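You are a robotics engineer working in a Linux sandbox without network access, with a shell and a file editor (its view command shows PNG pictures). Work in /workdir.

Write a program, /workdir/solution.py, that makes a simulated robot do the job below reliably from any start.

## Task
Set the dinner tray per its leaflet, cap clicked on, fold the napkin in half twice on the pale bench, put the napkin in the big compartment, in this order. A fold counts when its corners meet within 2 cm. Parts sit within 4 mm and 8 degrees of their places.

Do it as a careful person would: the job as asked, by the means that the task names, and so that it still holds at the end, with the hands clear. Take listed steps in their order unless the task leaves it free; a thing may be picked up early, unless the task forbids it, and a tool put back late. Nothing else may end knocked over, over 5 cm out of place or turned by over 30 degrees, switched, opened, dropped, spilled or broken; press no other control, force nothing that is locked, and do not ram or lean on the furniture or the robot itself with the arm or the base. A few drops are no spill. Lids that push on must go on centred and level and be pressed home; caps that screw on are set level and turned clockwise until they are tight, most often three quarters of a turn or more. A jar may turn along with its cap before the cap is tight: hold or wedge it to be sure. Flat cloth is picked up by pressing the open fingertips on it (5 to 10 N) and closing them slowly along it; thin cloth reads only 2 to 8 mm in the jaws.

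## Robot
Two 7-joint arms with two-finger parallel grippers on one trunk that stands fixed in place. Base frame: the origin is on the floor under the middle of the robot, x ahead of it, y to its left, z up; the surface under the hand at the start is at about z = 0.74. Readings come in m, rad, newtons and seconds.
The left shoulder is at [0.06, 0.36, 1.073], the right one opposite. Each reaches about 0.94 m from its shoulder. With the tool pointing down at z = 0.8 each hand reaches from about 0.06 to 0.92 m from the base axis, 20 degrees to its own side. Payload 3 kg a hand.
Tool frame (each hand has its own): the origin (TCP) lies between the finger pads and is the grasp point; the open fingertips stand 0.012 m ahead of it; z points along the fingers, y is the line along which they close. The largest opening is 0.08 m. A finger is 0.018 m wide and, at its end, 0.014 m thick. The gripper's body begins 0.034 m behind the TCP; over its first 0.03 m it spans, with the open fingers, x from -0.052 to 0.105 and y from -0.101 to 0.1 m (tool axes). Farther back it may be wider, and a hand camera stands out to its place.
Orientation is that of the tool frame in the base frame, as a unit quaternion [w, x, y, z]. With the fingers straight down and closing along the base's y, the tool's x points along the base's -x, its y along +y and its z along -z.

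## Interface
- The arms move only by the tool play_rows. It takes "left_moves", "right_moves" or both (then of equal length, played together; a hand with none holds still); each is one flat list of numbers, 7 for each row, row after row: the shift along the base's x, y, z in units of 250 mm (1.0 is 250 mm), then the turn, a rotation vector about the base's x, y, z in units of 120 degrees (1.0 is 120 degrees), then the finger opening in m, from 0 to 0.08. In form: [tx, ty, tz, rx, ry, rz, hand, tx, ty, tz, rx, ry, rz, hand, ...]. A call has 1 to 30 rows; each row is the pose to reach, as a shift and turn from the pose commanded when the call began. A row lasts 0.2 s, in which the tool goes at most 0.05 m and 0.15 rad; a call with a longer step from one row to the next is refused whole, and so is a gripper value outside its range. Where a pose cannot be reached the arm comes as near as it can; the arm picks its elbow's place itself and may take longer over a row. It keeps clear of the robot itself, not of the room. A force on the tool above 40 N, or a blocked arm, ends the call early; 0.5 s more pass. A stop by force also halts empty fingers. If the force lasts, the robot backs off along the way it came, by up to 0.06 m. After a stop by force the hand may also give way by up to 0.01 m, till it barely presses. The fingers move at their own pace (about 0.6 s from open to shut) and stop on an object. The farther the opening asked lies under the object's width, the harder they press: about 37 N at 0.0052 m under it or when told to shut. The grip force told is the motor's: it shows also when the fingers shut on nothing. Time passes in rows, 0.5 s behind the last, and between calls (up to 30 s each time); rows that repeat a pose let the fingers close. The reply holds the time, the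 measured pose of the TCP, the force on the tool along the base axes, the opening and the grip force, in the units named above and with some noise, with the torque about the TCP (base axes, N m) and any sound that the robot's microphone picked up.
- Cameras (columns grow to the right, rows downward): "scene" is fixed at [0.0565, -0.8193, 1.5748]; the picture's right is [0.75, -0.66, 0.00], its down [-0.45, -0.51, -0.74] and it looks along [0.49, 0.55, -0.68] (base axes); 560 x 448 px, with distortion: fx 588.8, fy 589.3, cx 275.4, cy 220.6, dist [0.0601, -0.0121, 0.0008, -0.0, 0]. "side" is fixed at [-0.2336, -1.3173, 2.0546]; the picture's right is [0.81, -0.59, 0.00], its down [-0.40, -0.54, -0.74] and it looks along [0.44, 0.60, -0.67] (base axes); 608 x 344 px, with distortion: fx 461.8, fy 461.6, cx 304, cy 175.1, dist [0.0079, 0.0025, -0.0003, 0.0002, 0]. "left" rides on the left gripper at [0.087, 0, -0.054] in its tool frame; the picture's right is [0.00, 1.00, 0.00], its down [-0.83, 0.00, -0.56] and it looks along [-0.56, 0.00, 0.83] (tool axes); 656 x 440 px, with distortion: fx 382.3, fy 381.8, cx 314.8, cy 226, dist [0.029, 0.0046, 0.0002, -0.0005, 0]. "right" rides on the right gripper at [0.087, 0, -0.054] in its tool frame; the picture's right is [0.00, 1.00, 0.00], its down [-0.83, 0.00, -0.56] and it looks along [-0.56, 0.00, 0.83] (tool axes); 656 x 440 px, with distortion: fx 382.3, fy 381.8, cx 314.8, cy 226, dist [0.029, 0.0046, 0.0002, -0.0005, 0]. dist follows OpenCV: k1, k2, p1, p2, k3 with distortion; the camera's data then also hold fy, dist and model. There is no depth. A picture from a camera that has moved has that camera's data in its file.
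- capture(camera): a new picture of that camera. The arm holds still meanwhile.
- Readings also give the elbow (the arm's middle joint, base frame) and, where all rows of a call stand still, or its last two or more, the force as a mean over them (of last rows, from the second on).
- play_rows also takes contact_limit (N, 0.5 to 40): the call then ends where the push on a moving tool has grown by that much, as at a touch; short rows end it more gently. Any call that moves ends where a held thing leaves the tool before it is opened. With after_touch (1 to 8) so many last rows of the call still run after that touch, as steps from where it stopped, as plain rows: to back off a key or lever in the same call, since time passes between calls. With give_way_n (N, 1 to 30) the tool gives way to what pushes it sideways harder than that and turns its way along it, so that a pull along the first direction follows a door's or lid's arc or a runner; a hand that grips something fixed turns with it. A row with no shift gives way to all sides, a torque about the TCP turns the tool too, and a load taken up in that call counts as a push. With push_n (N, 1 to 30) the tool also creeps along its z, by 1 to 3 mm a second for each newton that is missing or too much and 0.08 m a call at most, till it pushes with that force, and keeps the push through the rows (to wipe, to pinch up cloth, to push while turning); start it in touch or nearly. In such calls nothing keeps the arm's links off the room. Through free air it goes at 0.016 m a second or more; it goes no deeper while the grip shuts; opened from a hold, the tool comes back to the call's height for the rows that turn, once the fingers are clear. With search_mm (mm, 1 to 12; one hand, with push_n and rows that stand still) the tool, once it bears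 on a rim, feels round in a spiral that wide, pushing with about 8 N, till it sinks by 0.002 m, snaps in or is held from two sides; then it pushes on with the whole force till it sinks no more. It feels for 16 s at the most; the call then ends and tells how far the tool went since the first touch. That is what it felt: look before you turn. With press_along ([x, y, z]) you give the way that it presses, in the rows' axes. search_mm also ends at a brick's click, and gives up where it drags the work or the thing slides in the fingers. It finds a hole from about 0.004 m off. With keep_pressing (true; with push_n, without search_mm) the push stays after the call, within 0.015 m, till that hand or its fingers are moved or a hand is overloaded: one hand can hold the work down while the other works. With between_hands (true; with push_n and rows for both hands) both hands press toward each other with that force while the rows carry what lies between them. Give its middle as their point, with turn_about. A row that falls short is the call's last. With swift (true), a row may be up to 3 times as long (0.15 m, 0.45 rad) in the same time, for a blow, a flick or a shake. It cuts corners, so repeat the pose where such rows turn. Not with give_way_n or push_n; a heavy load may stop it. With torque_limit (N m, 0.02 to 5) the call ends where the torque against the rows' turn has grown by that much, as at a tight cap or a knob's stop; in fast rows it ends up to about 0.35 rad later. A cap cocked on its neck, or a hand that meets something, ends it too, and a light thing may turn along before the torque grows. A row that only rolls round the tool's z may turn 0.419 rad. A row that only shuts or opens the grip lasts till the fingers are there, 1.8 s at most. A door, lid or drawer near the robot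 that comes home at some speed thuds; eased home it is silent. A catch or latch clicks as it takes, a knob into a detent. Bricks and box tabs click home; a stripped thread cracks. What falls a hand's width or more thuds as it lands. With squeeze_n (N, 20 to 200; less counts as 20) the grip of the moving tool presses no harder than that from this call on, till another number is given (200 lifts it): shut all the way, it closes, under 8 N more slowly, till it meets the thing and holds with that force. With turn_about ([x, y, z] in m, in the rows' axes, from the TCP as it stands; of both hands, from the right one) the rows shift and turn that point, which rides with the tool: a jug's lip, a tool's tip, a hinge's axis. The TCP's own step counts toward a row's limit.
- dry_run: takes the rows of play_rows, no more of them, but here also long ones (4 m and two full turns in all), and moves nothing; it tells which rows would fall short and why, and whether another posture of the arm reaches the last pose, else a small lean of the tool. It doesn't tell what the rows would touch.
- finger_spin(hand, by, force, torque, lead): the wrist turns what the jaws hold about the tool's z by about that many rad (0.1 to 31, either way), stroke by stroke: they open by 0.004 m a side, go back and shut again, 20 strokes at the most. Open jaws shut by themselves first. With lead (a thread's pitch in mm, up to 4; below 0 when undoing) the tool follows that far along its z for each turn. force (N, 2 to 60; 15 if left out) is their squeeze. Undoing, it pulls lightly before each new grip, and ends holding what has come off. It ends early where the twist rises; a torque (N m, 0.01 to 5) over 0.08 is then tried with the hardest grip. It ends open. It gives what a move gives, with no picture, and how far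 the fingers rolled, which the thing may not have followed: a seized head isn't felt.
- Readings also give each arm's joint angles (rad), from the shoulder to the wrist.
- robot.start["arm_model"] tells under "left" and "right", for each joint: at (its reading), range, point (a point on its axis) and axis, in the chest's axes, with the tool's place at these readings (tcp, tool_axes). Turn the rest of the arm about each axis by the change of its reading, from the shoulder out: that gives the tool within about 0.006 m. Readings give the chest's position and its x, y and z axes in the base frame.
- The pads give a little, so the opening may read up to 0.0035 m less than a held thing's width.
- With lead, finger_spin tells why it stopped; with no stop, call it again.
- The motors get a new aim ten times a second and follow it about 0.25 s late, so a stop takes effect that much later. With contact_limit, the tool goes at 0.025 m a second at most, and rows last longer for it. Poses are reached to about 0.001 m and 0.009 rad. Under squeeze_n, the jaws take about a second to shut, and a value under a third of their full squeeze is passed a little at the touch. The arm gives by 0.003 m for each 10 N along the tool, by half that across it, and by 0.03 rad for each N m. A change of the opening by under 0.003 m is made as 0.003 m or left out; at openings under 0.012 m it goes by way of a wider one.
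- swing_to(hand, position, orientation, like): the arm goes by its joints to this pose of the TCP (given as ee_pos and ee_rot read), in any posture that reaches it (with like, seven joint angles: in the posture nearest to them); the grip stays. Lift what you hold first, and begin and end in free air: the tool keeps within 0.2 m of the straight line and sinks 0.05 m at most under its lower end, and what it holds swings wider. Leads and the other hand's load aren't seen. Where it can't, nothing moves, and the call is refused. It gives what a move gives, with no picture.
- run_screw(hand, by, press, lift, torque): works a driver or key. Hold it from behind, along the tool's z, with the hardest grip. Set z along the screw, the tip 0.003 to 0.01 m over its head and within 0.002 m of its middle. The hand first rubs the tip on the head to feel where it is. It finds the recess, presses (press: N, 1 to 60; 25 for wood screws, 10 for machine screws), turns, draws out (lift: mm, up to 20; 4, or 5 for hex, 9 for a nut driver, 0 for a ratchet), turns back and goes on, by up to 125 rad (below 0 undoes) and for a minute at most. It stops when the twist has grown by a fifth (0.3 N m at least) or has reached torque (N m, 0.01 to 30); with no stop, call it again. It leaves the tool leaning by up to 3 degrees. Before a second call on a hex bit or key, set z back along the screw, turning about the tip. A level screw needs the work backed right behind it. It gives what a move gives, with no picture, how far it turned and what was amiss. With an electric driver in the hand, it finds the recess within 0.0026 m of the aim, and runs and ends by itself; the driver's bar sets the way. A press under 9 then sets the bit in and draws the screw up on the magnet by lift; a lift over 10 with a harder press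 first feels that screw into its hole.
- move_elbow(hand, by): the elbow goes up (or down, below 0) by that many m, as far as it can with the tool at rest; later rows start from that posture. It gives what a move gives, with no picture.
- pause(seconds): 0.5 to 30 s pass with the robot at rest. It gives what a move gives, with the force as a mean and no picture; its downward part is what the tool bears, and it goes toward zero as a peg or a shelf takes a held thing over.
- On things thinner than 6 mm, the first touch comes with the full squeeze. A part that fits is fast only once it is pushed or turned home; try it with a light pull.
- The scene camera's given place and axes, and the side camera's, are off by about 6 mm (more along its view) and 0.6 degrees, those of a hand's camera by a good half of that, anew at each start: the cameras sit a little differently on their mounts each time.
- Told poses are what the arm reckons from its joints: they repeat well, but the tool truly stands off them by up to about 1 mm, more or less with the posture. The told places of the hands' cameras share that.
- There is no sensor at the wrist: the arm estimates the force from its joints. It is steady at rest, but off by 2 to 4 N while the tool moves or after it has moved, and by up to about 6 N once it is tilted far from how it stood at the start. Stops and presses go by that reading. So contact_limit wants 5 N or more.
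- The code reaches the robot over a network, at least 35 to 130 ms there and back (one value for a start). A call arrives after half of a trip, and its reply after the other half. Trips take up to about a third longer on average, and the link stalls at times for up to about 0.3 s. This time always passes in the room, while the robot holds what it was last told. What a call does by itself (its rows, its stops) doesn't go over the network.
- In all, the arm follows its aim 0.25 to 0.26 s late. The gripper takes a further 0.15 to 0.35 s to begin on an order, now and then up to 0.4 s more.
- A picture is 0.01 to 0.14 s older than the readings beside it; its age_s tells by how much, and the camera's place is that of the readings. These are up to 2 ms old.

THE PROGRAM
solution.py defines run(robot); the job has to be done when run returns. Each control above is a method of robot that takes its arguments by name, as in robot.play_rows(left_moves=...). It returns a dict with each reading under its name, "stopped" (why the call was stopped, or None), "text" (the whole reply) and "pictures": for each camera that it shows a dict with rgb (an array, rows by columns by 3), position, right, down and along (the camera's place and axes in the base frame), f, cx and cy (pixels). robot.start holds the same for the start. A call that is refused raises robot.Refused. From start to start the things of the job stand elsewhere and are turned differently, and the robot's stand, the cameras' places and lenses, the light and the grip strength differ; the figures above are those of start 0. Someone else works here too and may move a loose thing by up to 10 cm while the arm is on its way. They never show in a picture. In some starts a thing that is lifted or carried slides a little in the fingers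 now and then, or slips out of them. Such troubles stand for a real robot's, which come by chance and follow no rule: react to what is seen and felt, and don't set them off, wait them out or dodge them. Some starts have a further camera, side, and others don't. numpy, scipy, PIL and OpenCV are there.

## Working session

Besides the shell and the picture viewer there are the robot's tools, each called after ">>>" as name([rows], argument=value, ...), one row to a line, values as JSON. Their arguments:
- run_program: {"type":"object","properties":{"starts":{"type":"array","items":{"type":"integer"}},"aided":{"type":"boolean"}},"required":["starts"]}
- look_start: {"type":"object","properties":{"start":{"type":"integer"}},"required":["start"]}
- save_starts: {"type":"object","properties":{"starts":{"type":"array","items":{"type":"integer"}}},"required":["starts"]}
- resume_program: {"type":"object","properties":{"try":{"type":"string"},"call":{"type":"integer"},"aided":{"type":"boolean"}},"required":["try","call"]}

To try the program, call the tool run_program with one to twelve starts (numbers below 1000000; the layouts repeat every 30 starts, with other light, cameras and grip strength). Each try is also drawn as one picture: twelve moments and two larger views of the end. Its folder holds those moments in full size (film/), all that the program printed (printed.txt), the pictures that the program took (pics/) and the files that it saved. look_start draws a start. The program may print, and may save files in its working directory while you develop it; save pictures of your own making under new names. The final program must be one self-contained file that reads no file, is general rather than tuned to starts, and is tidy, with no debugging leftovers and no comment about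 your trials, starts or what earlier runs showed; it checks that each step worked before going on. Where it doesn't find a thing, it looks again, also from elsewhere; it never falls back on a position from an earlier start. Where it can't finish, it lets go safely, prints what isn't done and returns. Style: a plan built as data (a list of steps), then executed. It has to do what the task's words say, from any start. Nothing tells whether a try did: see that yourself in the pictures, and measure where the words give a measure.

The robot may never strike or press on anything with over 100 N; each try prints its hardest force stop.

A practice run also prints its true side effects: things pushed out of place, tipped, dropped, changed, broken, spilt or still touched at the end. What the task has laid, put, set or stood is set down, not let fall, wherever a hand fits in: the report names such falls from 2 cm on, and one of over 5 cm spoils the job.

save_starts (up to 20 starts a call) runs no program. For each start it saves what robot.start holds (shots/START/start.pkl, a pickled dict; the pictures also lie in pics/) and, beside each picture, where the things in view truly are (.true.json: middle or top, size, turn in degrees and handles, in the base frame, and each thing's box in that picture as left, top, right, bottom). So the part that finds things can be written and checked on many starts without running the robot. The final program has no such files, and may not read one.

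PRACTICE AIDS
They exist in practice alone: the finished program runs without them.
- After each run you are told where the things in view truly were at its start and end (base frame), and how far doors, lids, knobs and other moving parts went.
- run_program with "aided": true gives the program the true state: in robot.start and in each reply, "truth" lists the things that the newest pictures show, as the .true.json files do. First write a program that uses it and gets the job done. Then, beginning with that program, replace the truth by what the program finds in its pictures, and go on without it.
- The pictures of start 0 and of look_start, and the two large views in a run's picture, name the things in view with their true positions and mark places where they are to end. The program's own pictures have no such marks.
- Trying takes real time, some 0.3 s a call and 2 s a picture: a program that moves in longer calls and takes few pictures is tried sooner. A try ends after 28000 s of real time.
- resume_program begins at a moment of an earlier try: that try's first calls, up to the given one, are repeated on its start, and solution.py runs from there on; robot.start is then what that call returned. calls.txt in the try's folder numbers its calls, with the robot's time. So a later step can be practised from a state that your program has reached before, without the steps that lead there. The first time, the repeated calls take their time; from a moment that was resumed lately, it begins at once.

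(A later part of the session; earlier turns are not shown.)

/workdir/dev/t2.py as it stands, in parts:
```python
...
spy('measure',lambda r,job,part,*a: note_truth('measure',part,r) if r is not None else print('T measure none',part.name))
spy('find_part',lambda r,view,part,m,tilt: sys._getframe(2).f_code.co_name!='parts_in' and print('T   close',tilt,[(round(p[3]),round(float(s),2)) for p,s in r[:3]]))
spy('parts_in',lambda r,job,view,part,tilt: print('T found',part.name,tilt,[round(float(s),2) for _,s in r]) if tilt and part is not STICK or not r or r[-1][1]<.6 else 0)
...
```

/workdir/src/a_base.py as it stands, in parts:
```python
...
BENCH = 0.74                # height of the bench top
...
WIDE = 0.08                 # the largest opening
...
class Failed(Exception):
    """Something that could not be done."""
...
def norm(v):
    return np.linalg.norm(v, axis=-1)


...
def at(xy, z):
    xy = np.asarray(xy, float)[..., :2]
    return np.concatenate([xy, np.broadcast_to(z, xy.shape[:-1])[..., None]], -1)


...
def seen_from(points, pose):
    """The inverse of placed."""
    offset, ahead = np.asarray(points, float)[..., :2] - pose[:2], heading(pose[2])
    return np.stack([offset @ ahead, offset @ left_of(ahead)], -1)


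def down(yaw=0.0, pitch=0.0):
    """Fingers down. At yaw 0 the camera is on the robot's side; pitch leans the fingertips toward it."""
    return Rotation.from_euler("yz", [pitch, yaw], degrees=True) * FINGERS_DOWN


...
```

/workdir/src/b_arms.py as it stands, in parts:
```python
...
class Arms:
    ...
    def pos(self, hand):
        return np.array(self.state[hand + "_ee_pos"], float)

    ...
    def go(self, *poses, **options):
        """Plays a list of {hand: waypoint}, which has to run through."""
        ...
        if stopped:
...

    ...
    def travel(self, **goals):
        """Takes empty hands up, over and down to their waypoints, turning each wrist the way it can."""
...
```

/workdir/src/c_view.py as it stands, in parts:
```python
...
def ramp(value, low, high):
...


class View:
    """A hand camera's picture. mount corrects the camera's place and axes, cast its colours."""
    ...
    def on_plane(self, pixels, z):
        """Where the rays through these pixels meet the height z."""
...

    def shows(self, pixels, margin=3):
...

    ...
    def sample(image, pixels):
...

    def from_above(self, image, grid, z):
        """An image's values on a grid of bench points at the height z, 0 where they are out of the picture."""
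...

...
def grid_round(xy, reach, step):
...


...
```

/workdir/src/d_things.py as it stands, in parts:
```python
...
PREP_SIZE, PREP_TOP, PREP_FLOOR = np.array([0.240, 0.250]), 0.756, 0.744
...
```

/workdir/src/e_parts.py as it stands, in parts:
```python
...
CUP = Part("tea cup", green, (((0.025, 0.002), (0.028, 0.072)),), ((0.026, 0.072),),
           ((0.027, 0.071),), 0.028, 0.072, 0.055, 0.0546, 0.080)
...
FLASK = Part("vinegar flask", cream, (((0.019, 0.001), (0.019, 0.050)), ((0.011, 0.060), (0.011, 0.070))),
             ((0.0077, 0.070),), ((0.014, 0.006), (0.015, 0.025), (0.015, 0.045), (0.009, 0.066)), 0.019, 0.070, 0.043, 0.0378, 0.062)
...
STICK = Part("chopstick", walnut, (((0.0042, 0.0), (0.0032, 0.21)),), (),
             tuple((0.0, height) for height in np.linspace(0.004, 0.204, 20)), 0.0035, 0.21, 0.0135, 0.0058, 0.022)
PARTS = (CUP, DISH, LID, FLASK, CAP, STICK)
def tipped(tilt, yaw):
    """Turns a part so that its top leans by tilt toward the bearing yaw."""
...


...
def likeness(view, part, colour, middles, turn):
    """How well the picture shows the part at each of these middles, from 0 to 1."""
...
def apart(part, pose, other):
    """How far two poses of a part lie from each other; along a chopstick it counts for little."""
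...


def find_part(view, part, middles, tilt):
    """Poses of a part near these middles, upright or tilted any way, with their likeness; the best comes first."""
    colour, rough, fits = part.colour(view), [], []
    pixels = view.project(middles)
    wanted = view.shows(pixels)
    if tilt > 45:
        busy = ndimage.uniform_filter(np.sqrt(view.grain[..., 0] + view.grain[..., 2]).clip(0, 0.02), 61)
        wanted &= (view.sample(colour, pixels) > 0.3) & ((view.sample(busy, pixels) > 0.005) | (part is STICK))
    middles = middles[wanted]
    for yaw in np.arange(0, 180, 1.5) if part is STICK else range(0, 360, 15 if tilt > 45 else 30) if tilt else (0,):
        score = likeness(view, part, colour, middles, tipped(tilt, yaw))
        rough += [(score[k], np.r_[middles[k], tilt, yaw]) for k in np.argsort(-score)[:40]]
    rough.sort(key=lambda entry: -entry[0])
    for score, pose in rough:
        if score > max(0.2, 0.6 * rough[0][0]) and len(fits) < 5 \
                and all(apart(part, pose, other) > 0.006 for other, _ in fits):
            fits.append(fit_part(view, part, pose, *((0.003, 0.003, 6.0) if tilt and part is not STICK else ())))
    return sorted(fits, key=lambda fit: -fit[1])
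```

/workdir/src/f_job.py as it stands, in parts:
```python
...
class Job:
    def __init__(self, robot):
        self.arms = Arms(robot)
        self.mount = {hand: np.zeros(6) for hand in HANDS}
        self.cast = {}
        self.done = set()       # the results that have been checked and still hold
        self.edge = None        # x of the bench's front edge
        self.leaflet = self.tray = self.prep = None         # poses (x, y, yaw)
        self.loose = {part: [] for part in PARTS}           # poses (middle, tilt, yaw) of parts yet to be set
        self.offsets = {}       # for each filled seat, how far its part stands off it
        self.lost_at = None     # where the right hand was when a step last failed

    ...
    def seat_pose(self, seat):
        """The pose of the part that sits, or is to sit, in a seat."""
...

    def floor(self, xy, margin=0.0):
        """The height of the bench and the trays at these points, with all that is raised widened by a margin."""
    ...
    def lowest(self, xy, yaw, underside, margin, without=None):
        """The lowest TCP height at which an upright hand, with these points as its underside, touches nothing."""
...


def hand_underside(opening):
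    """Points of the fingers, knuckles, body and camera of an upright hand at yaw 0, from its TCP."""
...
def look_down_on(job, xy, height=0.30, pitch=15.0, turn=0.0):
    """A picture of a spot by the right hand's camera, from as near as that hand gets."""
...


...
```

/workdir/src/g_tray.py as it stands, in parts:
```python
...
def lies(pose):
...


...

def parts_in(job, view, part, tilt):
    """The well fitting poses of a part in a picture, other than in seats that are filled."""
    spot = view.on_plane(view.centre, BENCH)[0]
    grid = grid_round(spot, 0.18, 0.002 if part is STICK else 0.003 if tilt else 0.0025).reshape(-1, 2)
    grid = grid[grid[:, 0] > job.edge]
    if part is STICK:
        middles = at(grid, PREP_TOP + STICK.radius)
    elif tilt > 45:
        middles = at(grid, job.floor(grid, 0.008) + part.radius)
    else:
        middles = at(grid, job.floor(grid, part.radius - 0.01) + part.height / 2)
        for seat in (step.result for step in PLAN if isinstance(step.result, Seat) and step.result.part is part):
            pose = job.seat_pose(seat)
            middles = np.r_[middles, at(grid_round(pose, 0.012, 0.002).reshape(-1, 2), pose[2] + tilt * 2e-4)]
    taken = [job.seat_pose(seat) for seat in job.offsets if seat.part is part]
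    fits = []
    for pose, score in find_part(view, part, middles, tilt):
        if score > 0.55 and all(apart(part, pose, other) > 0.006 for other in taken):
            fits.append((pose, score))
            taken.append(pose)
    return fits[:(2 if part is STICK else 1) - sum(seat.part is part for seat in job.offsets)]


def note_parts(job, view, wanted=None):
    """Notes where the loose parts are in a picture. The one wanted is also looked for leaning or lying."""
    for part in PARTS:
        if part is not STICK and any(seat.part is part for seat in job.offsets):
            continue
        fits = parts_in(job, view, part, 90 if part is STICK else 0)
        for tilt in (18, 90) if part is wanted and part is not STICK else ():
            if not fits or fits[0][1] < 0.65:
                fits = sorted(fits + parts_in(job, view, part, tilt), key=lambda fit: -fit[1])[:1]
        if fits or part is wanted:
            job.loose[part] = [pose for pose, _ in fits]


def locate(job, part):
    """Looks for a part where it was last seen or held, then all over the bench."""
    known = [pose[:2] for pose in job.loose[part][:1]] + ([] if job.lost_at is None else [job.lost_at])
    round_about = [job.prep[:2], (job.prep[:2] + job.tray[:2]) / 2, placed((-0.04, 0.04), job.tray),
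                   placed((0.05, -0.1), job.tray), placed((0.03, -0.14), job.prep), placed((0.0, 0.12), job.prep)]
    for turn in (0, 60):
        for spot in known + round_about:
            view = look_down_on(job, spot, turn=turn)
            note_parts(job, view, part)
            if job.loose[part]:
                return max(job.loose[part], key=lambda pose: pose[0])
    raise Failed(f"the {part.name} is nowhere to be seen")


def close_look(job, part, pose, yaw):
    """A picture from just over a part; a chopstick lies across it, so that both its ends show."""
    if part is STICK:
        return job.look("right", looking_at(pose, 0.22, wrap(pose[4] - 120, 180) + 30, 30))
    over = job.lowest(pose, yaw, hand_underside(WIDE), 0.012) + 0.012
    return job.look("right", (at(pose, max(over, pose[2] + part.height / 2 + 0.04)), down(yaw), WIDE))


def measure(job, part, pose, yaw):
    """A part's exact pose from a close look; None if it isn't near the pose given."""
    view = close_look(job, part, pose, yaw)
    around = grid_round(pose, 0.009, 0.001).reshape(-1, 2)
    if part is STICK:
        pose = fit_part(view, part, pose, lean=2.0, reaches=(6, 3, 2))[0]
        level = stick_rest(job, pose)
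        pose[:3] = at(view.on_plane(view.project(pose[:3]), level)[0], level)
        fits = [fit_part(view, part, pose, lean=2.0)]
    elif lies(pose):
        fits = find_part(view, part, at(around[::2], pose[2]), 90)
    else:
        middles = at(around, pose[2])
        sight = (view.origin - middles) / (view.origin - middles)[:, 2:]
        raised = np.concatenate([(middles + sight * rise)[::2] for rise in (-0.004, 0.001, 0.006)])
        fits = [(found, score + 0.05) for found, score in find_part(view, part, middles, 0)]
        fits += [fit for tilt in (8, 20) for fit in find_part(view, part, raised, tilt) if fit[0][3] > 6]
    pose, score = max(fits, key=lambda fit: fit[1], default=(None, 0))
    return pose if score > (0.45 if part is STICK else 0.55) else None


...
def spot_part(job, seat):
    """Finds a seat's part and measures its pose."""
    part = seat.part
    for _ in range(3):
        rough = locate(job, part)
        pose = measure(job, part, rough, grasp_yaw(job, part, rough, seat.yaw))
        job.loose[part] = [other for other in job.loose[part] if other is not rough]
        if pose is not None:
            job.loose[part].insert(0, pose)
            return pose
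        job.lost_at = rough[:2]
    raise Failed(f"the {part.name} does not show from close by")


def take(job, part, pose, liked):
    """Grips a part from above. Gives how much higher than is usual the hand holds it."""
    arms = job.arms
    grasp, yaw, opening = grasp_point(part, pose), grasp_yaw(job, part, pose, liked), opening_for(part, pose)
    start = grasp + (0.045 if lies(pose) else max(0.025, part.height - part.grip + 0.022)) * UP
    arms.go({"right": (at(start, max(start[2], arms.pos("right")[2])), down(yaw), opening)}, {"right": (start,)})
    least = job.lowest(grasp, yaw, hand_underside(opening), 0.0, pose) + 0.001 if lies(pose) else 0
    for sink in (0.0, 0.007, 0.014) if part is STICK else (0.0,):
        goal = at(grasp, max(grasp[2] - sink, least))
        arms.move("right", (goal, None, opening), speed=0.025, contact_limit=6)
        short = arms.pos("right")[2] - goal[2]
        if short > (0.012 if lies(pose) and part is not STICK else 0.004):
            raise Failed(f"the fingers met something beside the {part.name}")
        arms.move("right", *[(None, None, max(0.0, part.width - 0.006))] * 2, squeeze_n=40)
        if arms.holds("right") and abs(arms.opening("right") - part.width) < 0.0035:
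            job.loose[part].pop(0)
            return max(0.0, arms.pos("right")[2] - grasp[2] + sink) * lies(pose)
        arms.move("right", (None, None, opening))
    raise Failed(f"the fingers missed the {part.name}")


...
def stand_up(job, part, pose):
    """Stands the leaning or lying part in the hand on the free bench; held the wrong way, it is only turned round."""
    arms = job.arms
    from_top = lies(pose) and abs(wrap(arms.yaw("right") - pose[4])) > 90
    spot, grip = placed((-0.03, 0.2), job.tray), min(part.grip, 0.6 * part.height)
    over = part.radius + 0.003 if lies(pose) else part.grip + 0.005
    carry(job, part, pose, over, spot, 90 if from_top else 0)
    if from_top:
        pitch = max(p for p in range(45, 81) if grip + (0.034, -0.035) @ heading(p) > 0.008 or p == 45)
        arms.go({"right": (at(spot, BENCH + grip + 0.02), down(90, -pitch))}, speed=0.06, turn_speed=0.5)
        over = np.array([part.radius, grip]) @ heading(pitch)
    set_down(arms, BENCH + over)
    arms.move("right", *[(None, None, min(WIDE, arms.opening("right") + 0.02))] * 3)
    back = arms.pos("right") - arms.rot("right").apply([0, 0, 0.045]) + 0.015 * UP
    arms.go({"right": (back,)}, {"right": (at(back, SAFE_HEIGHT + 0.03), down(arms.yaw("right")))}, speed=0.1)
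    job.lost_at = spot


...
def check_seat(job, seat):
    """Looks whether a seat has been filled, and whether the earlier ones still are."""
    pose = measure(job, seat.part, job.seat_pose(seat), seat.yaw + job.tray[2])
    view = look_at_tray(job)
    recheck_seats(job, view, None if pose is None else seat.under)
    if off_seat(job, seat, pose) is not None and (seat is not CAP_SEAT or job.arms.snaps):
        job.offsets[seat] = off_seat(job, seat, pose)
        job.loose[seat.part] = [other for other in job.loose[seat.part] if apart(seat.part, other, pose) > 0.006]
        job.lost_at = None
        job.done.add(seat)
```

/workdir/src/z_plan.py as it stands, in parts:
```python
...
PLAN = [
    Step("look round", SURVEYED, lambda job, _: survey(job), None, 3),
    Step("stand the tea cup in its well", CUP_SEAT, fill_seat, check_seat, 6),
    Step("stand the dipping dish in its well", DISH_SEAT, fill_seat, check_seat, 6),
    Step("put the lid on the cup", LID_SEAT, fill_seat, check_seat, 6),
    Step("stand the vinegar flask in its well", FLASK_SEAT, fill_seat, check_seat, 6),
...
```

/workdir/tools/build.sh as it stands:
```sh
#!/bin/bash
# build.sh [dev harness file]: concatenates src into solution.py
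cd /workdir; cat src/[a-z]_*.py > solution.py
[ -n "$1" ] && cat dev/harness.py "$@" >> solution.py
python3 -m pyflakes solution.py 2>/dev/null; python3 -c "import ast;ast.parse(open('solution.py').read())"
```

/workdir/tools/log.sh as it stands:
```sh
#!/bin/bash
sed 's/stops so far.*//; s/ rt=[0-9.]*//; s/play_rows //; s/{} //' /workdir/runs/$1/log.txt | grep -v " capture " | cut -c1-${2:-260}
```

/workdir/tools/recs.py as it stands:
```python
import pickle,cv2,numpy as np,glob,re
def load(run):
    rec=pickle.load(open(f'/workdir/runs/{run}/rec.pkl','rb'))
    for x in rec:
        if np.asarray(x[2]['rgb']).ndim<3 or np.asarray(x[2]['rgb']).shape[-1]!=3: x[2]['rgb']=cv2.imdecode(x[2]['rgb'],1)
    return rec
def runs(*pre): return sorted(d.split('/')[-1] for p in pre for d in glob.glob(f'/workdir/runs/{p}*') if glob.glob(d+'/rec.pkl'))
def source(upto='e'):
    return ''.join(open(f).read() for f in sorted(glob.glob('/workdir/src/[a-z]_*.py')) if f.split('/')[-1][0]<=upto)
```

View /workdir/view/out.png

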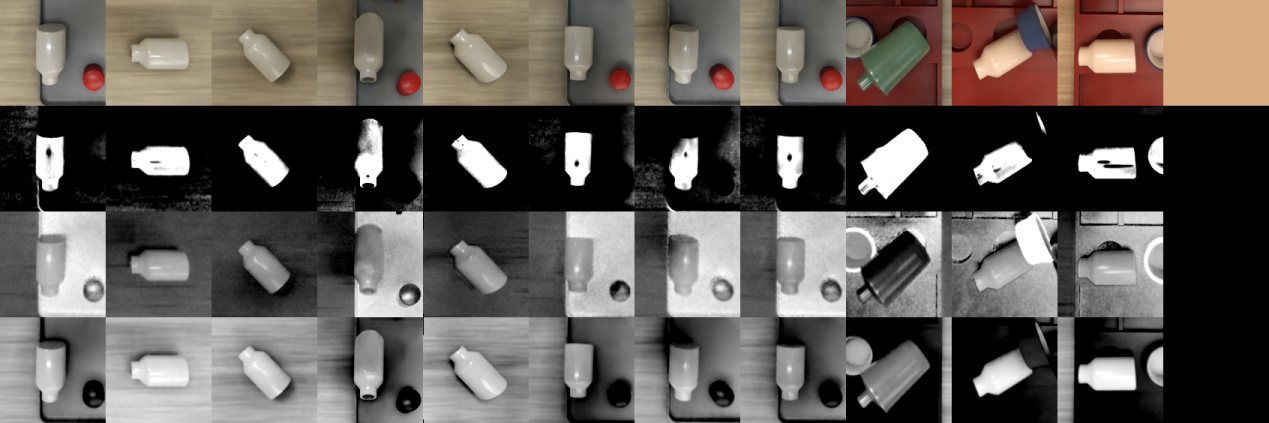

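```bash
cd /workdir; python3 - <<'E'
p='/workdir/src/e_parts.py'; s=open(p).read()
old=s[s.index("    if tilt > 45:\n        busy"):s.index("        score = likeness(view, part, colour, middles, tipped(tilt, yaw))")]
new='''    middles = middles[view.shows(pixels) & ((view.sample(colour, pixels) > 0.3) | (part is not STICK))]
    for yaw in np.arange(0, 180, 1.5) if part is STICK else range(0, 360, 30) if tilt else (0,):
'''
s=s.replace(old,new).replace("    wanted = view.shows(pixels)\n","")
s=s.replace("upright or tilted any way, with their likeness","tilted any way by so much, with their likeness")
s=s.rstrip()+'''


def find_lying(view, part, middles):
    """The same for a cup or flask on its side, by the shape of its colour over a grid of middles."""
    lit = ramp(view.blue, -0.2, -0.15) * ramp(view.light, -0.45, -0.25) if part is FLASK else 1
    seen = view.from_above(part.colour(view) * lit, middles, middles[..., 2])
    offsets = grid_round((0, 0), 0.054, middles[1, 0, 0] - middles[0, 0, 0])
    radii, heights = np.reshape(part.cones, (-1, 2)).T
    fits = []
    for yaw in range(0, 360, 5):
        along, across = np.moveaxis(seen_from(offsets, (0, 0, yaw)), -1, 0)
        out = np.maximum(abs(across) - np.interp(along + part.height / 2, heights, radii), abs(along) - part.height / 2)
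        core, rim, halo = out < -0.004, np.abs(out + 0.002) <= 0.002, np.abs(out - 0.003) < 0.003
        score = cv2.filter2D(seen, -1, 0.6 * core / core.sum() + 0.4 * rim / rim.sum() - 0.6 * halo / halo.sum())
        fits.append((np.r_[middles.reshape(-1, 3)[score.argmax()], 90, yaw], score.max()))
    return [max(fits, key=lambda fit: fit[1])]


'''
open(p,'w').write(s)
p='/workdir/src/g_tray.py'; s=open(p).read()
old=s[s.index("def parts_in"):s.index("def locate")]
new='''def parts_in(job, view, part, tilt):
    """The well fitting poses of a part in a picture, other than in filled seats and where it was sought in vain."""
    spot = view.on_plane(view.centre, BENCH)[0]
    grid = grid_round(spot, 0.18, 0.002 if part is STICK else {0: 0.0025, 18: 0.004, 90: 0.0015}[tilt])
    on_bench = grid[grid[..., 0] > job.edge]
    if part is STICK:
        found = find_part(view, part, at(on_bench, PREP_TOP + STICK.radius), tilt)
    elif tilt == 90:
        found = find_lying(view, part, at(grid, job.floor(grid, 0.008) + part.radius))
    else:
        middles = at(on_bench, job.floor(on_bench, part.radius - 0.01) + part.height / 2)
        for seat in (step.result for step in PLAN if isinstance(step.result, Seat) and step.result.part is part):
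            pose = job.seat_pose(seat)
            middles = np.r_[middles, at(grid_round(pose, 0.012, 0.002).reshape(-1, 2), pose[2] + tilt * 2e-4)]
        found = find_part(view, part, middles, tilt)
    taken = [job.seat_pose(seat) for seat in job.offsets if seat.part is part]
    fits = []
    for pose, score in found:
        doubted = score < 0.7 and any(apart(part, pose, other) < 0.012 for other in job.in_vain)
        if score > 0.55 and not doubted and all(apart(part, pose, other) > 0.006 for other in taken):
            fits.append((pose, score))
            taken.append(pose)
    return fits[:(2 if part is STICK else 1) - sum(seat.part is part for seat in job.offsets)]


def note_parts(job, view, wanted=None):
    """Notes where the loose parts are in a picture. The one wanted is also looked for lying or leaning."""
    for part in PARTS:
        if part is not STICK and any(seat.part is part for seat in job.offsets):
            continue
        fits = parts_in(job, view, part, 90 if part is STICK else 0)
        for tilt in ((90, 18) if part in (CUP, FLASK) else (18,)) if part is wanted and part is not STICK else ():
            if not fits or fits[0][1] < 0.65:
                fits = sorted(fits + parts_in(job, view, part, tilt), key=lambda fit: -fit[1])[:1]
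        if fits or part is wanted:
            job.loose[part] = [pose for pose, _ in fits]


'''
s=s.replace(old,new)
s=s.replace('''    raise Failed(f"the {part.name} is nowhere to be seen")''','''    job.in_vain.clear()
    raise Failed(f"the {part.name} is nowhere to be seen")''')
s=s.replace('''        job.lost_at = rough[:2]
''','''        job.lost_at = rough[:2]
        job.in_vain.append(rough)
''')
s=s.replace('''        job.lost_at = None
        job.done.add(seat)''','''        job.lost_at, job.in_vain = None, []
        job.done.add(seat)''')
s=s.replace('''    over = job.lowest(pose, yaw, hand_underside(WIDE), 0.012) + 0.012
''','''    if lies(pose):
        return look_down_on(job, pose, 0.25, 34)
    over = job.lowest(pose, yaw, hand_underside(WIDE), 0.012) + 0.012
''')
s=s.replace('''        fits = find_part(view, part, at(around[::2], pose[2]), 90)
''','''        fits = find_lying(view, part, at(grid_round(pose, 0.08, 0.001), pose[2]))
''')
s=s.replace("down(90, -pitch)","down(90, pitch)")
s=s.replace('''    arms.go({"right": (at(start, max(start[2], arms.pos("right")[2])), down(yaw), opening)}, {"right": (start,)})
''','''    if lies(pose):
        arms.travel(right=(start, down(yaw), opening))
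    else:
        arms.go({"right": (at(start, max(start[2], arms.pos("right")[2])), down(yaw), opening)}, {"right": (start,)})
''')
open(p,'w').write(s)
p='/workdir/src/f_job.py'; s=open(p).read()
s=s.replace('''        self.lost_at = None     # where''','''        self.in_vain = []       # poses at which a closer look showed nothing
        self.lost_at = None     # where''')
open(p,'w').write(s)
E
cat > /tmp/fl3.py <<'E'
import sys,time,pickle; sys.path.insert(0,'/workdir/tools')
from recs import *
exec(source('z'))
np.set_printoptions(precision=1,suppress=True,linewidth=200)
M=pickle.load(open('dev/mounts.pkl','rb'))
class R: start={'left_opening':.08,'right_opening':.08}
def mk(run,rec):
    j=Job(R); j.edge=.297; ts={t['name']:t for x in rec[::-1] for t in x[3] or []}
    j.tray=np.r_[np.array(ts['big compartment']['top'][:2])-(.055,0),0]; t=ts['grey prep tray']; j.prep=np.r_[t['centre'][:2],t['yaw']+90]; return j
for run,idx in (('077_start63',(10,13,14,15,16,18,20,19)),('071_start63',(8,31,32,38)),('076_start63',(16,18,15,23)),('071_start20',(34,40)),('072_start9',(9,10,13,16,19,22,25,28))):
    rec=load(run); j=mk(run,rec)
    for i in idx:
      o=[]
      for part in (FLASK,CUP):
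        x=rec[i]; v=View(x[2],x[4].get('mount',M.get(run)),x[4]['cast'],x[4]['right_opening'])
        t=([t for t in x[3] if t['name']==part.name]+[dict(centre=[0,0,0],tilt=-1)])[0]; c=np.array(t['centre'])
        t0=time.time(); g=grid_round(v.on_plane(v.centre,BENCH)[0],.18,.0015)
        f=find_lying(v,part,at(g,j.floor(g,.008)+part.radius))
        o.append(f'true {t["tilt"]:3}: {f[0][1]:.2f} y{f[0][0][4]:3.0f} e{norm(f[0][0][:3]-c)*1000:4.0f} {time.time()-t0:.1f}s')
      print(run,i,x[0][:8],' | '.join(o),flush=True)
E
python3 /tmp/fl3.py
```

```text
077_start63 10 look_dow true  90: 0.72 y  0 e   5 1.0s | true   0: 0.01 y 90 e 638 1.1s
077_start63 13 look_at_ true  90: 0.33 y150 e 267 1.1s | true   0: 0.64 y110 e  13 1.0s
077_start63 14 look_dow true  90: 0.58 y335 e 363 1.0s | true   0: 0.61 y180 e   7 1.0s
077_start63 15 look_at_ true  90: 0.32 y145 e 266 1.0s | true   0: 0.65 y280 e  16 1.0s
077_start63 16 look_dow true  90: 0.85 y270 e   4 1.0s | true   0: 0.61 y255 e  22 1.0s
077_start63 18 look_dow true  90: 0.81 y225 e   3 1.0s | true   0: 0.04 y290 e  22 1.0s
077_start63 20 look_dow true  90: 0.83 y225 e   8 1.0s | true   0: 0.04 y180 e  39 1.0s
077_start63 19 close_lo true  90: 0.81 y225 e   8 1.0s | true   0: 0.00 y 45 e 315 1.0s
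071_start63 8 survey_p true   0: 0.41 y230 e  84 1.0s | true   0: 0.53 y175 e  96 1.0s
071_start63 31 lost true  90: 0.76 y  0 e  13 1.0s | true   0: 0.01 y270 e 479 1.0s
071_start63 32 parts true  90: 0.72 y  0 e   8 1.0s | true   0: 0.01 y 90 e 590 1.0s
071_start63 38 parts true  90: 0.72 y  0 e  13 1.0s | true   0: 0.01 y 95 e 623 1.0s
076_start63 16 look_dow true  90: 0.53 y305 e 540 1.0s | true  69: 0.73 y310 e   6 1.0s
076_start63 18 look_dow true  90: 0.46 y120 e 526 1.0s | true  69: 0.72 y310 e   6 1.0s
076_start63 15 check_se true  90: 0.24 y120 e 526 1.0s | true  69: 0.75 y310 e   5 1.0s
076_start63 23 check_se true  90: 0.24 y125 e 526 1.0s | true  69: 0.75 y310 e   5 1.0s
071_start20 34 parts true  73: 0.81 y300 e   8 1.0s | true   0: 0.71 y160 e  34 1.0s
071_start20 40 parts true  94: 0.77 y270 e   8 1.0s | true   0: 0.63 y205 e  38 1.0s
072_start9 9 look_dow true   0: 0.42 y120 e  27 1.0s | true   0: 0.49 y225 e  86 1.0s
072_start9 10 look_dow true   0: 0.49 y 90 e  26 1.0s | true   0: 0.51 y310 e  71 1.0s
072_start9 13 look_dow true   0: 0.55 y270 e 161 1.0s | true   0: 0.48 y175 e 598 1.0s
072_start9 16 look_dow true   0: 0.47 y270 e 162 1.0s | true   0: 0.47 y  0 e 600 1.0s
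072_start9 19 look_dow true   0: 0.51 y270 e  79 1.0s | true   0: 0.01 y 90 e 658 1.0s
072_start9 22 look_dow true   0: 0.50 y  5 e 796 1.0s | true   0: 0.00 y 95 e 629 1.0s
072_start9 25 look_dow true   0: 0.49 y180 e 806 1.0s | true   0: 0.00 y 90 e 594 1.0s
072_start9 28 look_dow true   0: 0.47 y 85 e 801 1.0s | true   0: 0.00 y270 e 596 1.0s
```

```bash
cd /workdir; python3 - <<'E'
p='/workdir/src/e_parts.py'; s=open(p).read()
s=s.replace("    return [max(fits, key=lambda fit: fit[1])]","    return [fit for fit in sorted(fits, key=lambda fit: -fit[1])[:1] if fit[1] > 0.63]")
open(p,'w').write(s)
E
sed -i "s/^spy('find_part'/spy('find_lying',lambda r,*a: print('T   lying',[(p.round(3),round(float(s),2)) for p,s in r]))\nspy('find_part'/" dev/t2.py
tools/build.sh dev/t2.py; echo 'PLAN[5:]=[]; preset(3); PLAN[4]=PLAN[4]._replace(tries=2)' >> solution.py
```

```text
(no output)
```

>>> resume_program(try="071_start63", call=84, aided=true)

```text
start 63: the program ran to its end; ended at 279 s after 57 calls; force stops 0; side effects: none; picture: runs/078_start63/film.png
truly, at the start (base frame, m): tea cup middle [0.434, 0.193, 0.78], turned -90.0 degrees; dipping dish middle [0.434, 0.111, 0.757], turned -90.0 degrees; vinegar flask middle [0.433, 0.035, 0.779], turned -90.0 degrees; tea cup lid middle [0.512, 0.152, 0.758], turned -90.0 degrees; walnut chopstick middle [0.345, 0.113, 0.759], turned -90.0 degrees; walnut chopstick middle [0.379, 0.113, 0.759], turned -90.0 degrees; flask cap middle [0.511, 0.062, 0.754], turned -90.0 degrees; napkin middle [0.672, 0.265, 0.757], its own corners [[0.613, 0.327, 0.741], [0.594, 0.187, 0.741], [0.751, 0.199, 0.741], [0.734, 0.344, 0.741]], 25% lying open; pale bench top [0.696, -0.25, 0.74], turned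 -90.0 degrees; big compartment top [0.576, -0.525, 0.745], turned -90.0 degrees; grey prep tray middle [0.437, 0.113, 0.748], turned -90.0 degrees; dinner tray leaflet middle [0.826, -0.26, 0.873], turned -95.0 degrees; dinner tray middle [0.521, -0.525, 0.748], turned -90.0 degrees; bamboo peg middle [0.597, 0.525, 0.791], turned -90.0 degrees; bamboo peg middle [0.553, 0.525, 0.791], turned -90.0 degrees; bamboo peg middle [0.509, 0.525, 0.791], turned -90.0 degrees
truly, at the end (base frame, m): tea cup middle [0.429, -0.45, 0.781], turned -90.0 degrees; dipping dish middle [0.429, -0.524, 0.758], turned -131.0 degrees; vinegar flask middle [0.43, -0.599, 0.78], turned -70.0 degrees; tea cup lid middle [0.429, -0.449, 0.825], turned -90.0 degrees; walnut chopstick middle [0.345, 0.113, 0.759], turned -90.0 degrees; walnut chopstick middle [0.379, 0.113, 0.759], turned -90.0 degrees; flask cap middle [0.513, 0.064, 0.754], turned -90.0 degrees; napkin middle [0.672, 0.265, 0.757], its own corners [[0.613, 0.327, 0.741], [0.594, 0.187, 0.741], [0.751, 0.199, 0.741], [0.734, 0.344, 0.741]], 25% lying open; pale bench top [0.696, -0.25, 0.74], turned -90.0 degrees; big compartment top [0.576, -0.525, 0.745], turned -90.0 degrees; dinner tray middle [0.521, -0.525, 0.748], turned -90.0 degrees; bamboo peg middle [0.465, 0.525, 0.791], turned -90.0 degrees; bamboo peg middle [0.509, 0.525, 0.791], turned -90.0 degrees; bamboo peg middle [0.465, 0.57, 0.791], turned -90.0 degrees; bamboo peg middle [0.553, 0.525, 0.791], turned -90.0 degrees; bamboo peg middle [0.509, 0.57, 0.791], turned -90.0 degrees
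```

```bash
cd /workdir; tools/log.sh 078_start63 170 | grep -v "LOOK" | sed -n '15,70p'; tools/build.sh dev/t2.py
```

```text
T found tea cup lid 0 []
T found vinegar flask 0 []
T survey [ 0.5214 -0.5267 -0.1148] [ 0.4378  0.1102 -0.3649] [ 0.7523 -0.0418 -5.    ] 0.29700000000000015 [ 0.0016  0.0012 -0.0071 -0.0012  0.0031 -0.0041]
STEP stand the vinegar flask in its well fill_seat
  #22 t=167.0 | r[4] [0.4077, 0.0925, 0.9653] F[0.0, 0.5, 0.3] o=0.0798 g=0.0
T found vinegar flask 0 []
T   lying [(array([ 0.483,  0.003,  0.763, 90.   ,  0.   ]), 0.72)]
T found vinegar flask 90 [0.72]
  #24 t=181.3 | r[7] [0.5196, 0.0204, 0.8967] F[1.4, -0.4, -0.4] o=0.0798 g=0.1
T   lying [(array([ 0.476,  0.005,  0.763, 90.   ,  0.   ]), 0.85)]
T measure vinegar flask err [-0.3 -1.6  0. ] tilt 90.0 90 yaw 0 None
  #26 t=187.8 | r[24] [0.4831, 0.0069, 0.8113] F[1.3, -0.4, 0.6] o=0.058 g=0.0
  #27 {'contact_limit': 6} t=190.2 | r[9] [0.4827, 0.0049, 0.7689] F[1.3, -0.7, 0.5] o=0.058 g=0.1
  #28 {'squeeze_n': 40} t=192.2 | r[2] [0.4826, 0.005, 0.7689] F[1.3, -0.7, -0.3] o=0.0372 g=19.7
  #29 t=193.5 | r[2] [0.4829, 0.0045, 0.788] F[0.7, 0.9, -3.0] o=0.0372 g=19.3
  #30 t=198.7 | r[23] [0.4914, -0.326, 0.772] F[0.2, 1.2, -0.3] o=0.0372 g=19.8
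  #31 t=202.0 | r[14] [0.4925, -0.327, 0.8021] F[-1.9, -0.8, -2.9] o=0.0372 g=19.4
  #32 {'contact_limit': 6} t=203.7 | r[5] [0.4926, -0.327, 0.7851] F[-1.3, 0.9, -0.5] o=0.0372 g=19.7 || stopped in row 5 (right hand): touch
  #33 t=205.3 | r[3] [0.4921, -0.3273, 0.7852] F[-0.6, -0.1, -0.3] o=0.0574 g=0.1
  #34 t=208.5 | r[13] [0.492, -0.2828, 0.9202] F[-1.4, 1.2, -2.2] o=0.0574 g=0.0
  #35 t=209.3 | r[1] [0.4927, -0.2821, 0.9498] F[-1.6, 0.4, -2.7] o=0.0574 g=0.1
  #36 swing_to {'hand': 'right', 'position': [0.4927, -0.2821, 0.9498], 'orientation': [0.001, 0.708, -0.706, 0.002], 'like': [0.17683704065513808, -0.169, 0.0, 2.585, 0.
  #37 t=215.2 | r[14] [0.457, -0.3268, 0.9652] F[0.9, 1.7, 0.3] o=0.0801 g=0.2
T found flask cap 0 []
T found chopstick 90 [0.6]
  #39 t=228.4 | r[14] [0.4941, -0.3267, 0.8503] F[-0.8, -0.2, -0.5] o=0.0801 g=0.1
T   close 0 [(0, 0.22), (0, 0.19), (0, 0.19)]
T   close 8 [(8, 0.25), (6, 0.24), (10, 0.23)]
T   close 20 [(19, 0.23), (15, 0.23), (18, 0.22)]
T measure none vinegar flask
  #41 t=236.1 | r[14] [0.4582, -0.3261, 0.9657] F[0.2, -0.5, -0.7] o=0.0801 g=0.0
T found flask cap 0 []
T found chopstick 90 []
  #43 t=250.2 | r[10] [0.4278, -0.3317, 0.8503] F[-1.9, -0.7, -0.3] o=0.0801 g=0.1
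T   close 0 [(0, 0.76)]
T   close 8 [(1, 0.76), (4, 0.55), (6, 0.51)]
T   close 20 [(16, 0.6), (18, 0.45), (21, 0.45)]
T measure vinegar flask err [-0.5 -3.   0.2] tilt 0.1 0 yaw 70 None
  #45 t=255.4 | r[2] [0.4277, -0.3321, 0.8313] F[0.7, -1.0, 0.9] o=0.0619 g=0.1
  #46 {'contact_limit': 6} t=258.0 | r[10] [0.4274, -0.332, 0.7832] F[-1.0, -1.2, 0.1] o=0.0619 g=0.0
  #47 {'squeeze_n': 40} t=259.9 | r[2] [0.4273, -0.332, 0.7833] F[-0.6, -0.9, 0.8] o=0.0381 g=19.4
  #48 t=261.5 | r[4] [0.4267, -0.3317, 0.8162] F[0.3, 0.7, -2.2] o=0.0381 g=19.2
  #49 t=266.9 | r[24] [0.4293, -0.6018, 0.8096] F[0.9, 0.7, -1.2] o=0.0381 g=19.7
  #50 t=267.6 | r[1] [0.4292, -0.6019, 0.8028] F[0.1, -0.3, -0.1] o=0.0381 g=20.1
  #51 {'contact_limit': 6} t=269.2 | r[4] [0.4294, -0.6017, 0.7886] F[-1.3, 0.6, 0.2] o=0.0381 g=20.1 || stopped in row 4 (right hand): touch
  #52 t=270.4 | r[1] [0.4294, -0.6017, 0.7886] F[-0.9, 1.0, 0.1] o=0.0521 g=0.0
  #53 t=271.5 | r[3] [0.4286, -0.6017, 0.8486] F[-0.3, 1.3, -1.9] o=0.0521 g=0.1
STEP stand the vinegar flask in its well check_seat
  #54 t=273.0 | r[4] [0.4287, -0.6016, 0.8541] F[1.3, -0.3, -1.6] o=0.0801 g=0.1
T   close 0 [(1, 0.66), (1, 0.39)]
T   close 8 [(8, 0.69), (6, 0.68), (6, 0.67)]
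T   close 20 [(20, 0.51), (17, 0.49), (22, 0.45)]
T measure vinegar flask err [-0.9 -1.3  0.1] tilt 0.6 0 yaw -39 None
  #56 t=278.5 | r[15] [0.4337, -0.5264, 0.9059] F[1.9, -1.8, 2.0] o=0.0801 g=0.0
T offsets {'tea cup': [0.0, 0.0], 'dipping dish': [0.0, 0.0], 'tea cup lid': [0.0, 0.0], 'vinegar flask': [0.8, 1.7]} [ 0.5215 -0.5273 -0.1306]
The job is done.
```

```bash
cd /workdir; sed -i 's/if fit\[0\]\[3\] > 6\]/if fit[0][3] > 10]/' src/g_tray.py; tools/build.sh dev/t2.py
```

```text
(no output)
```

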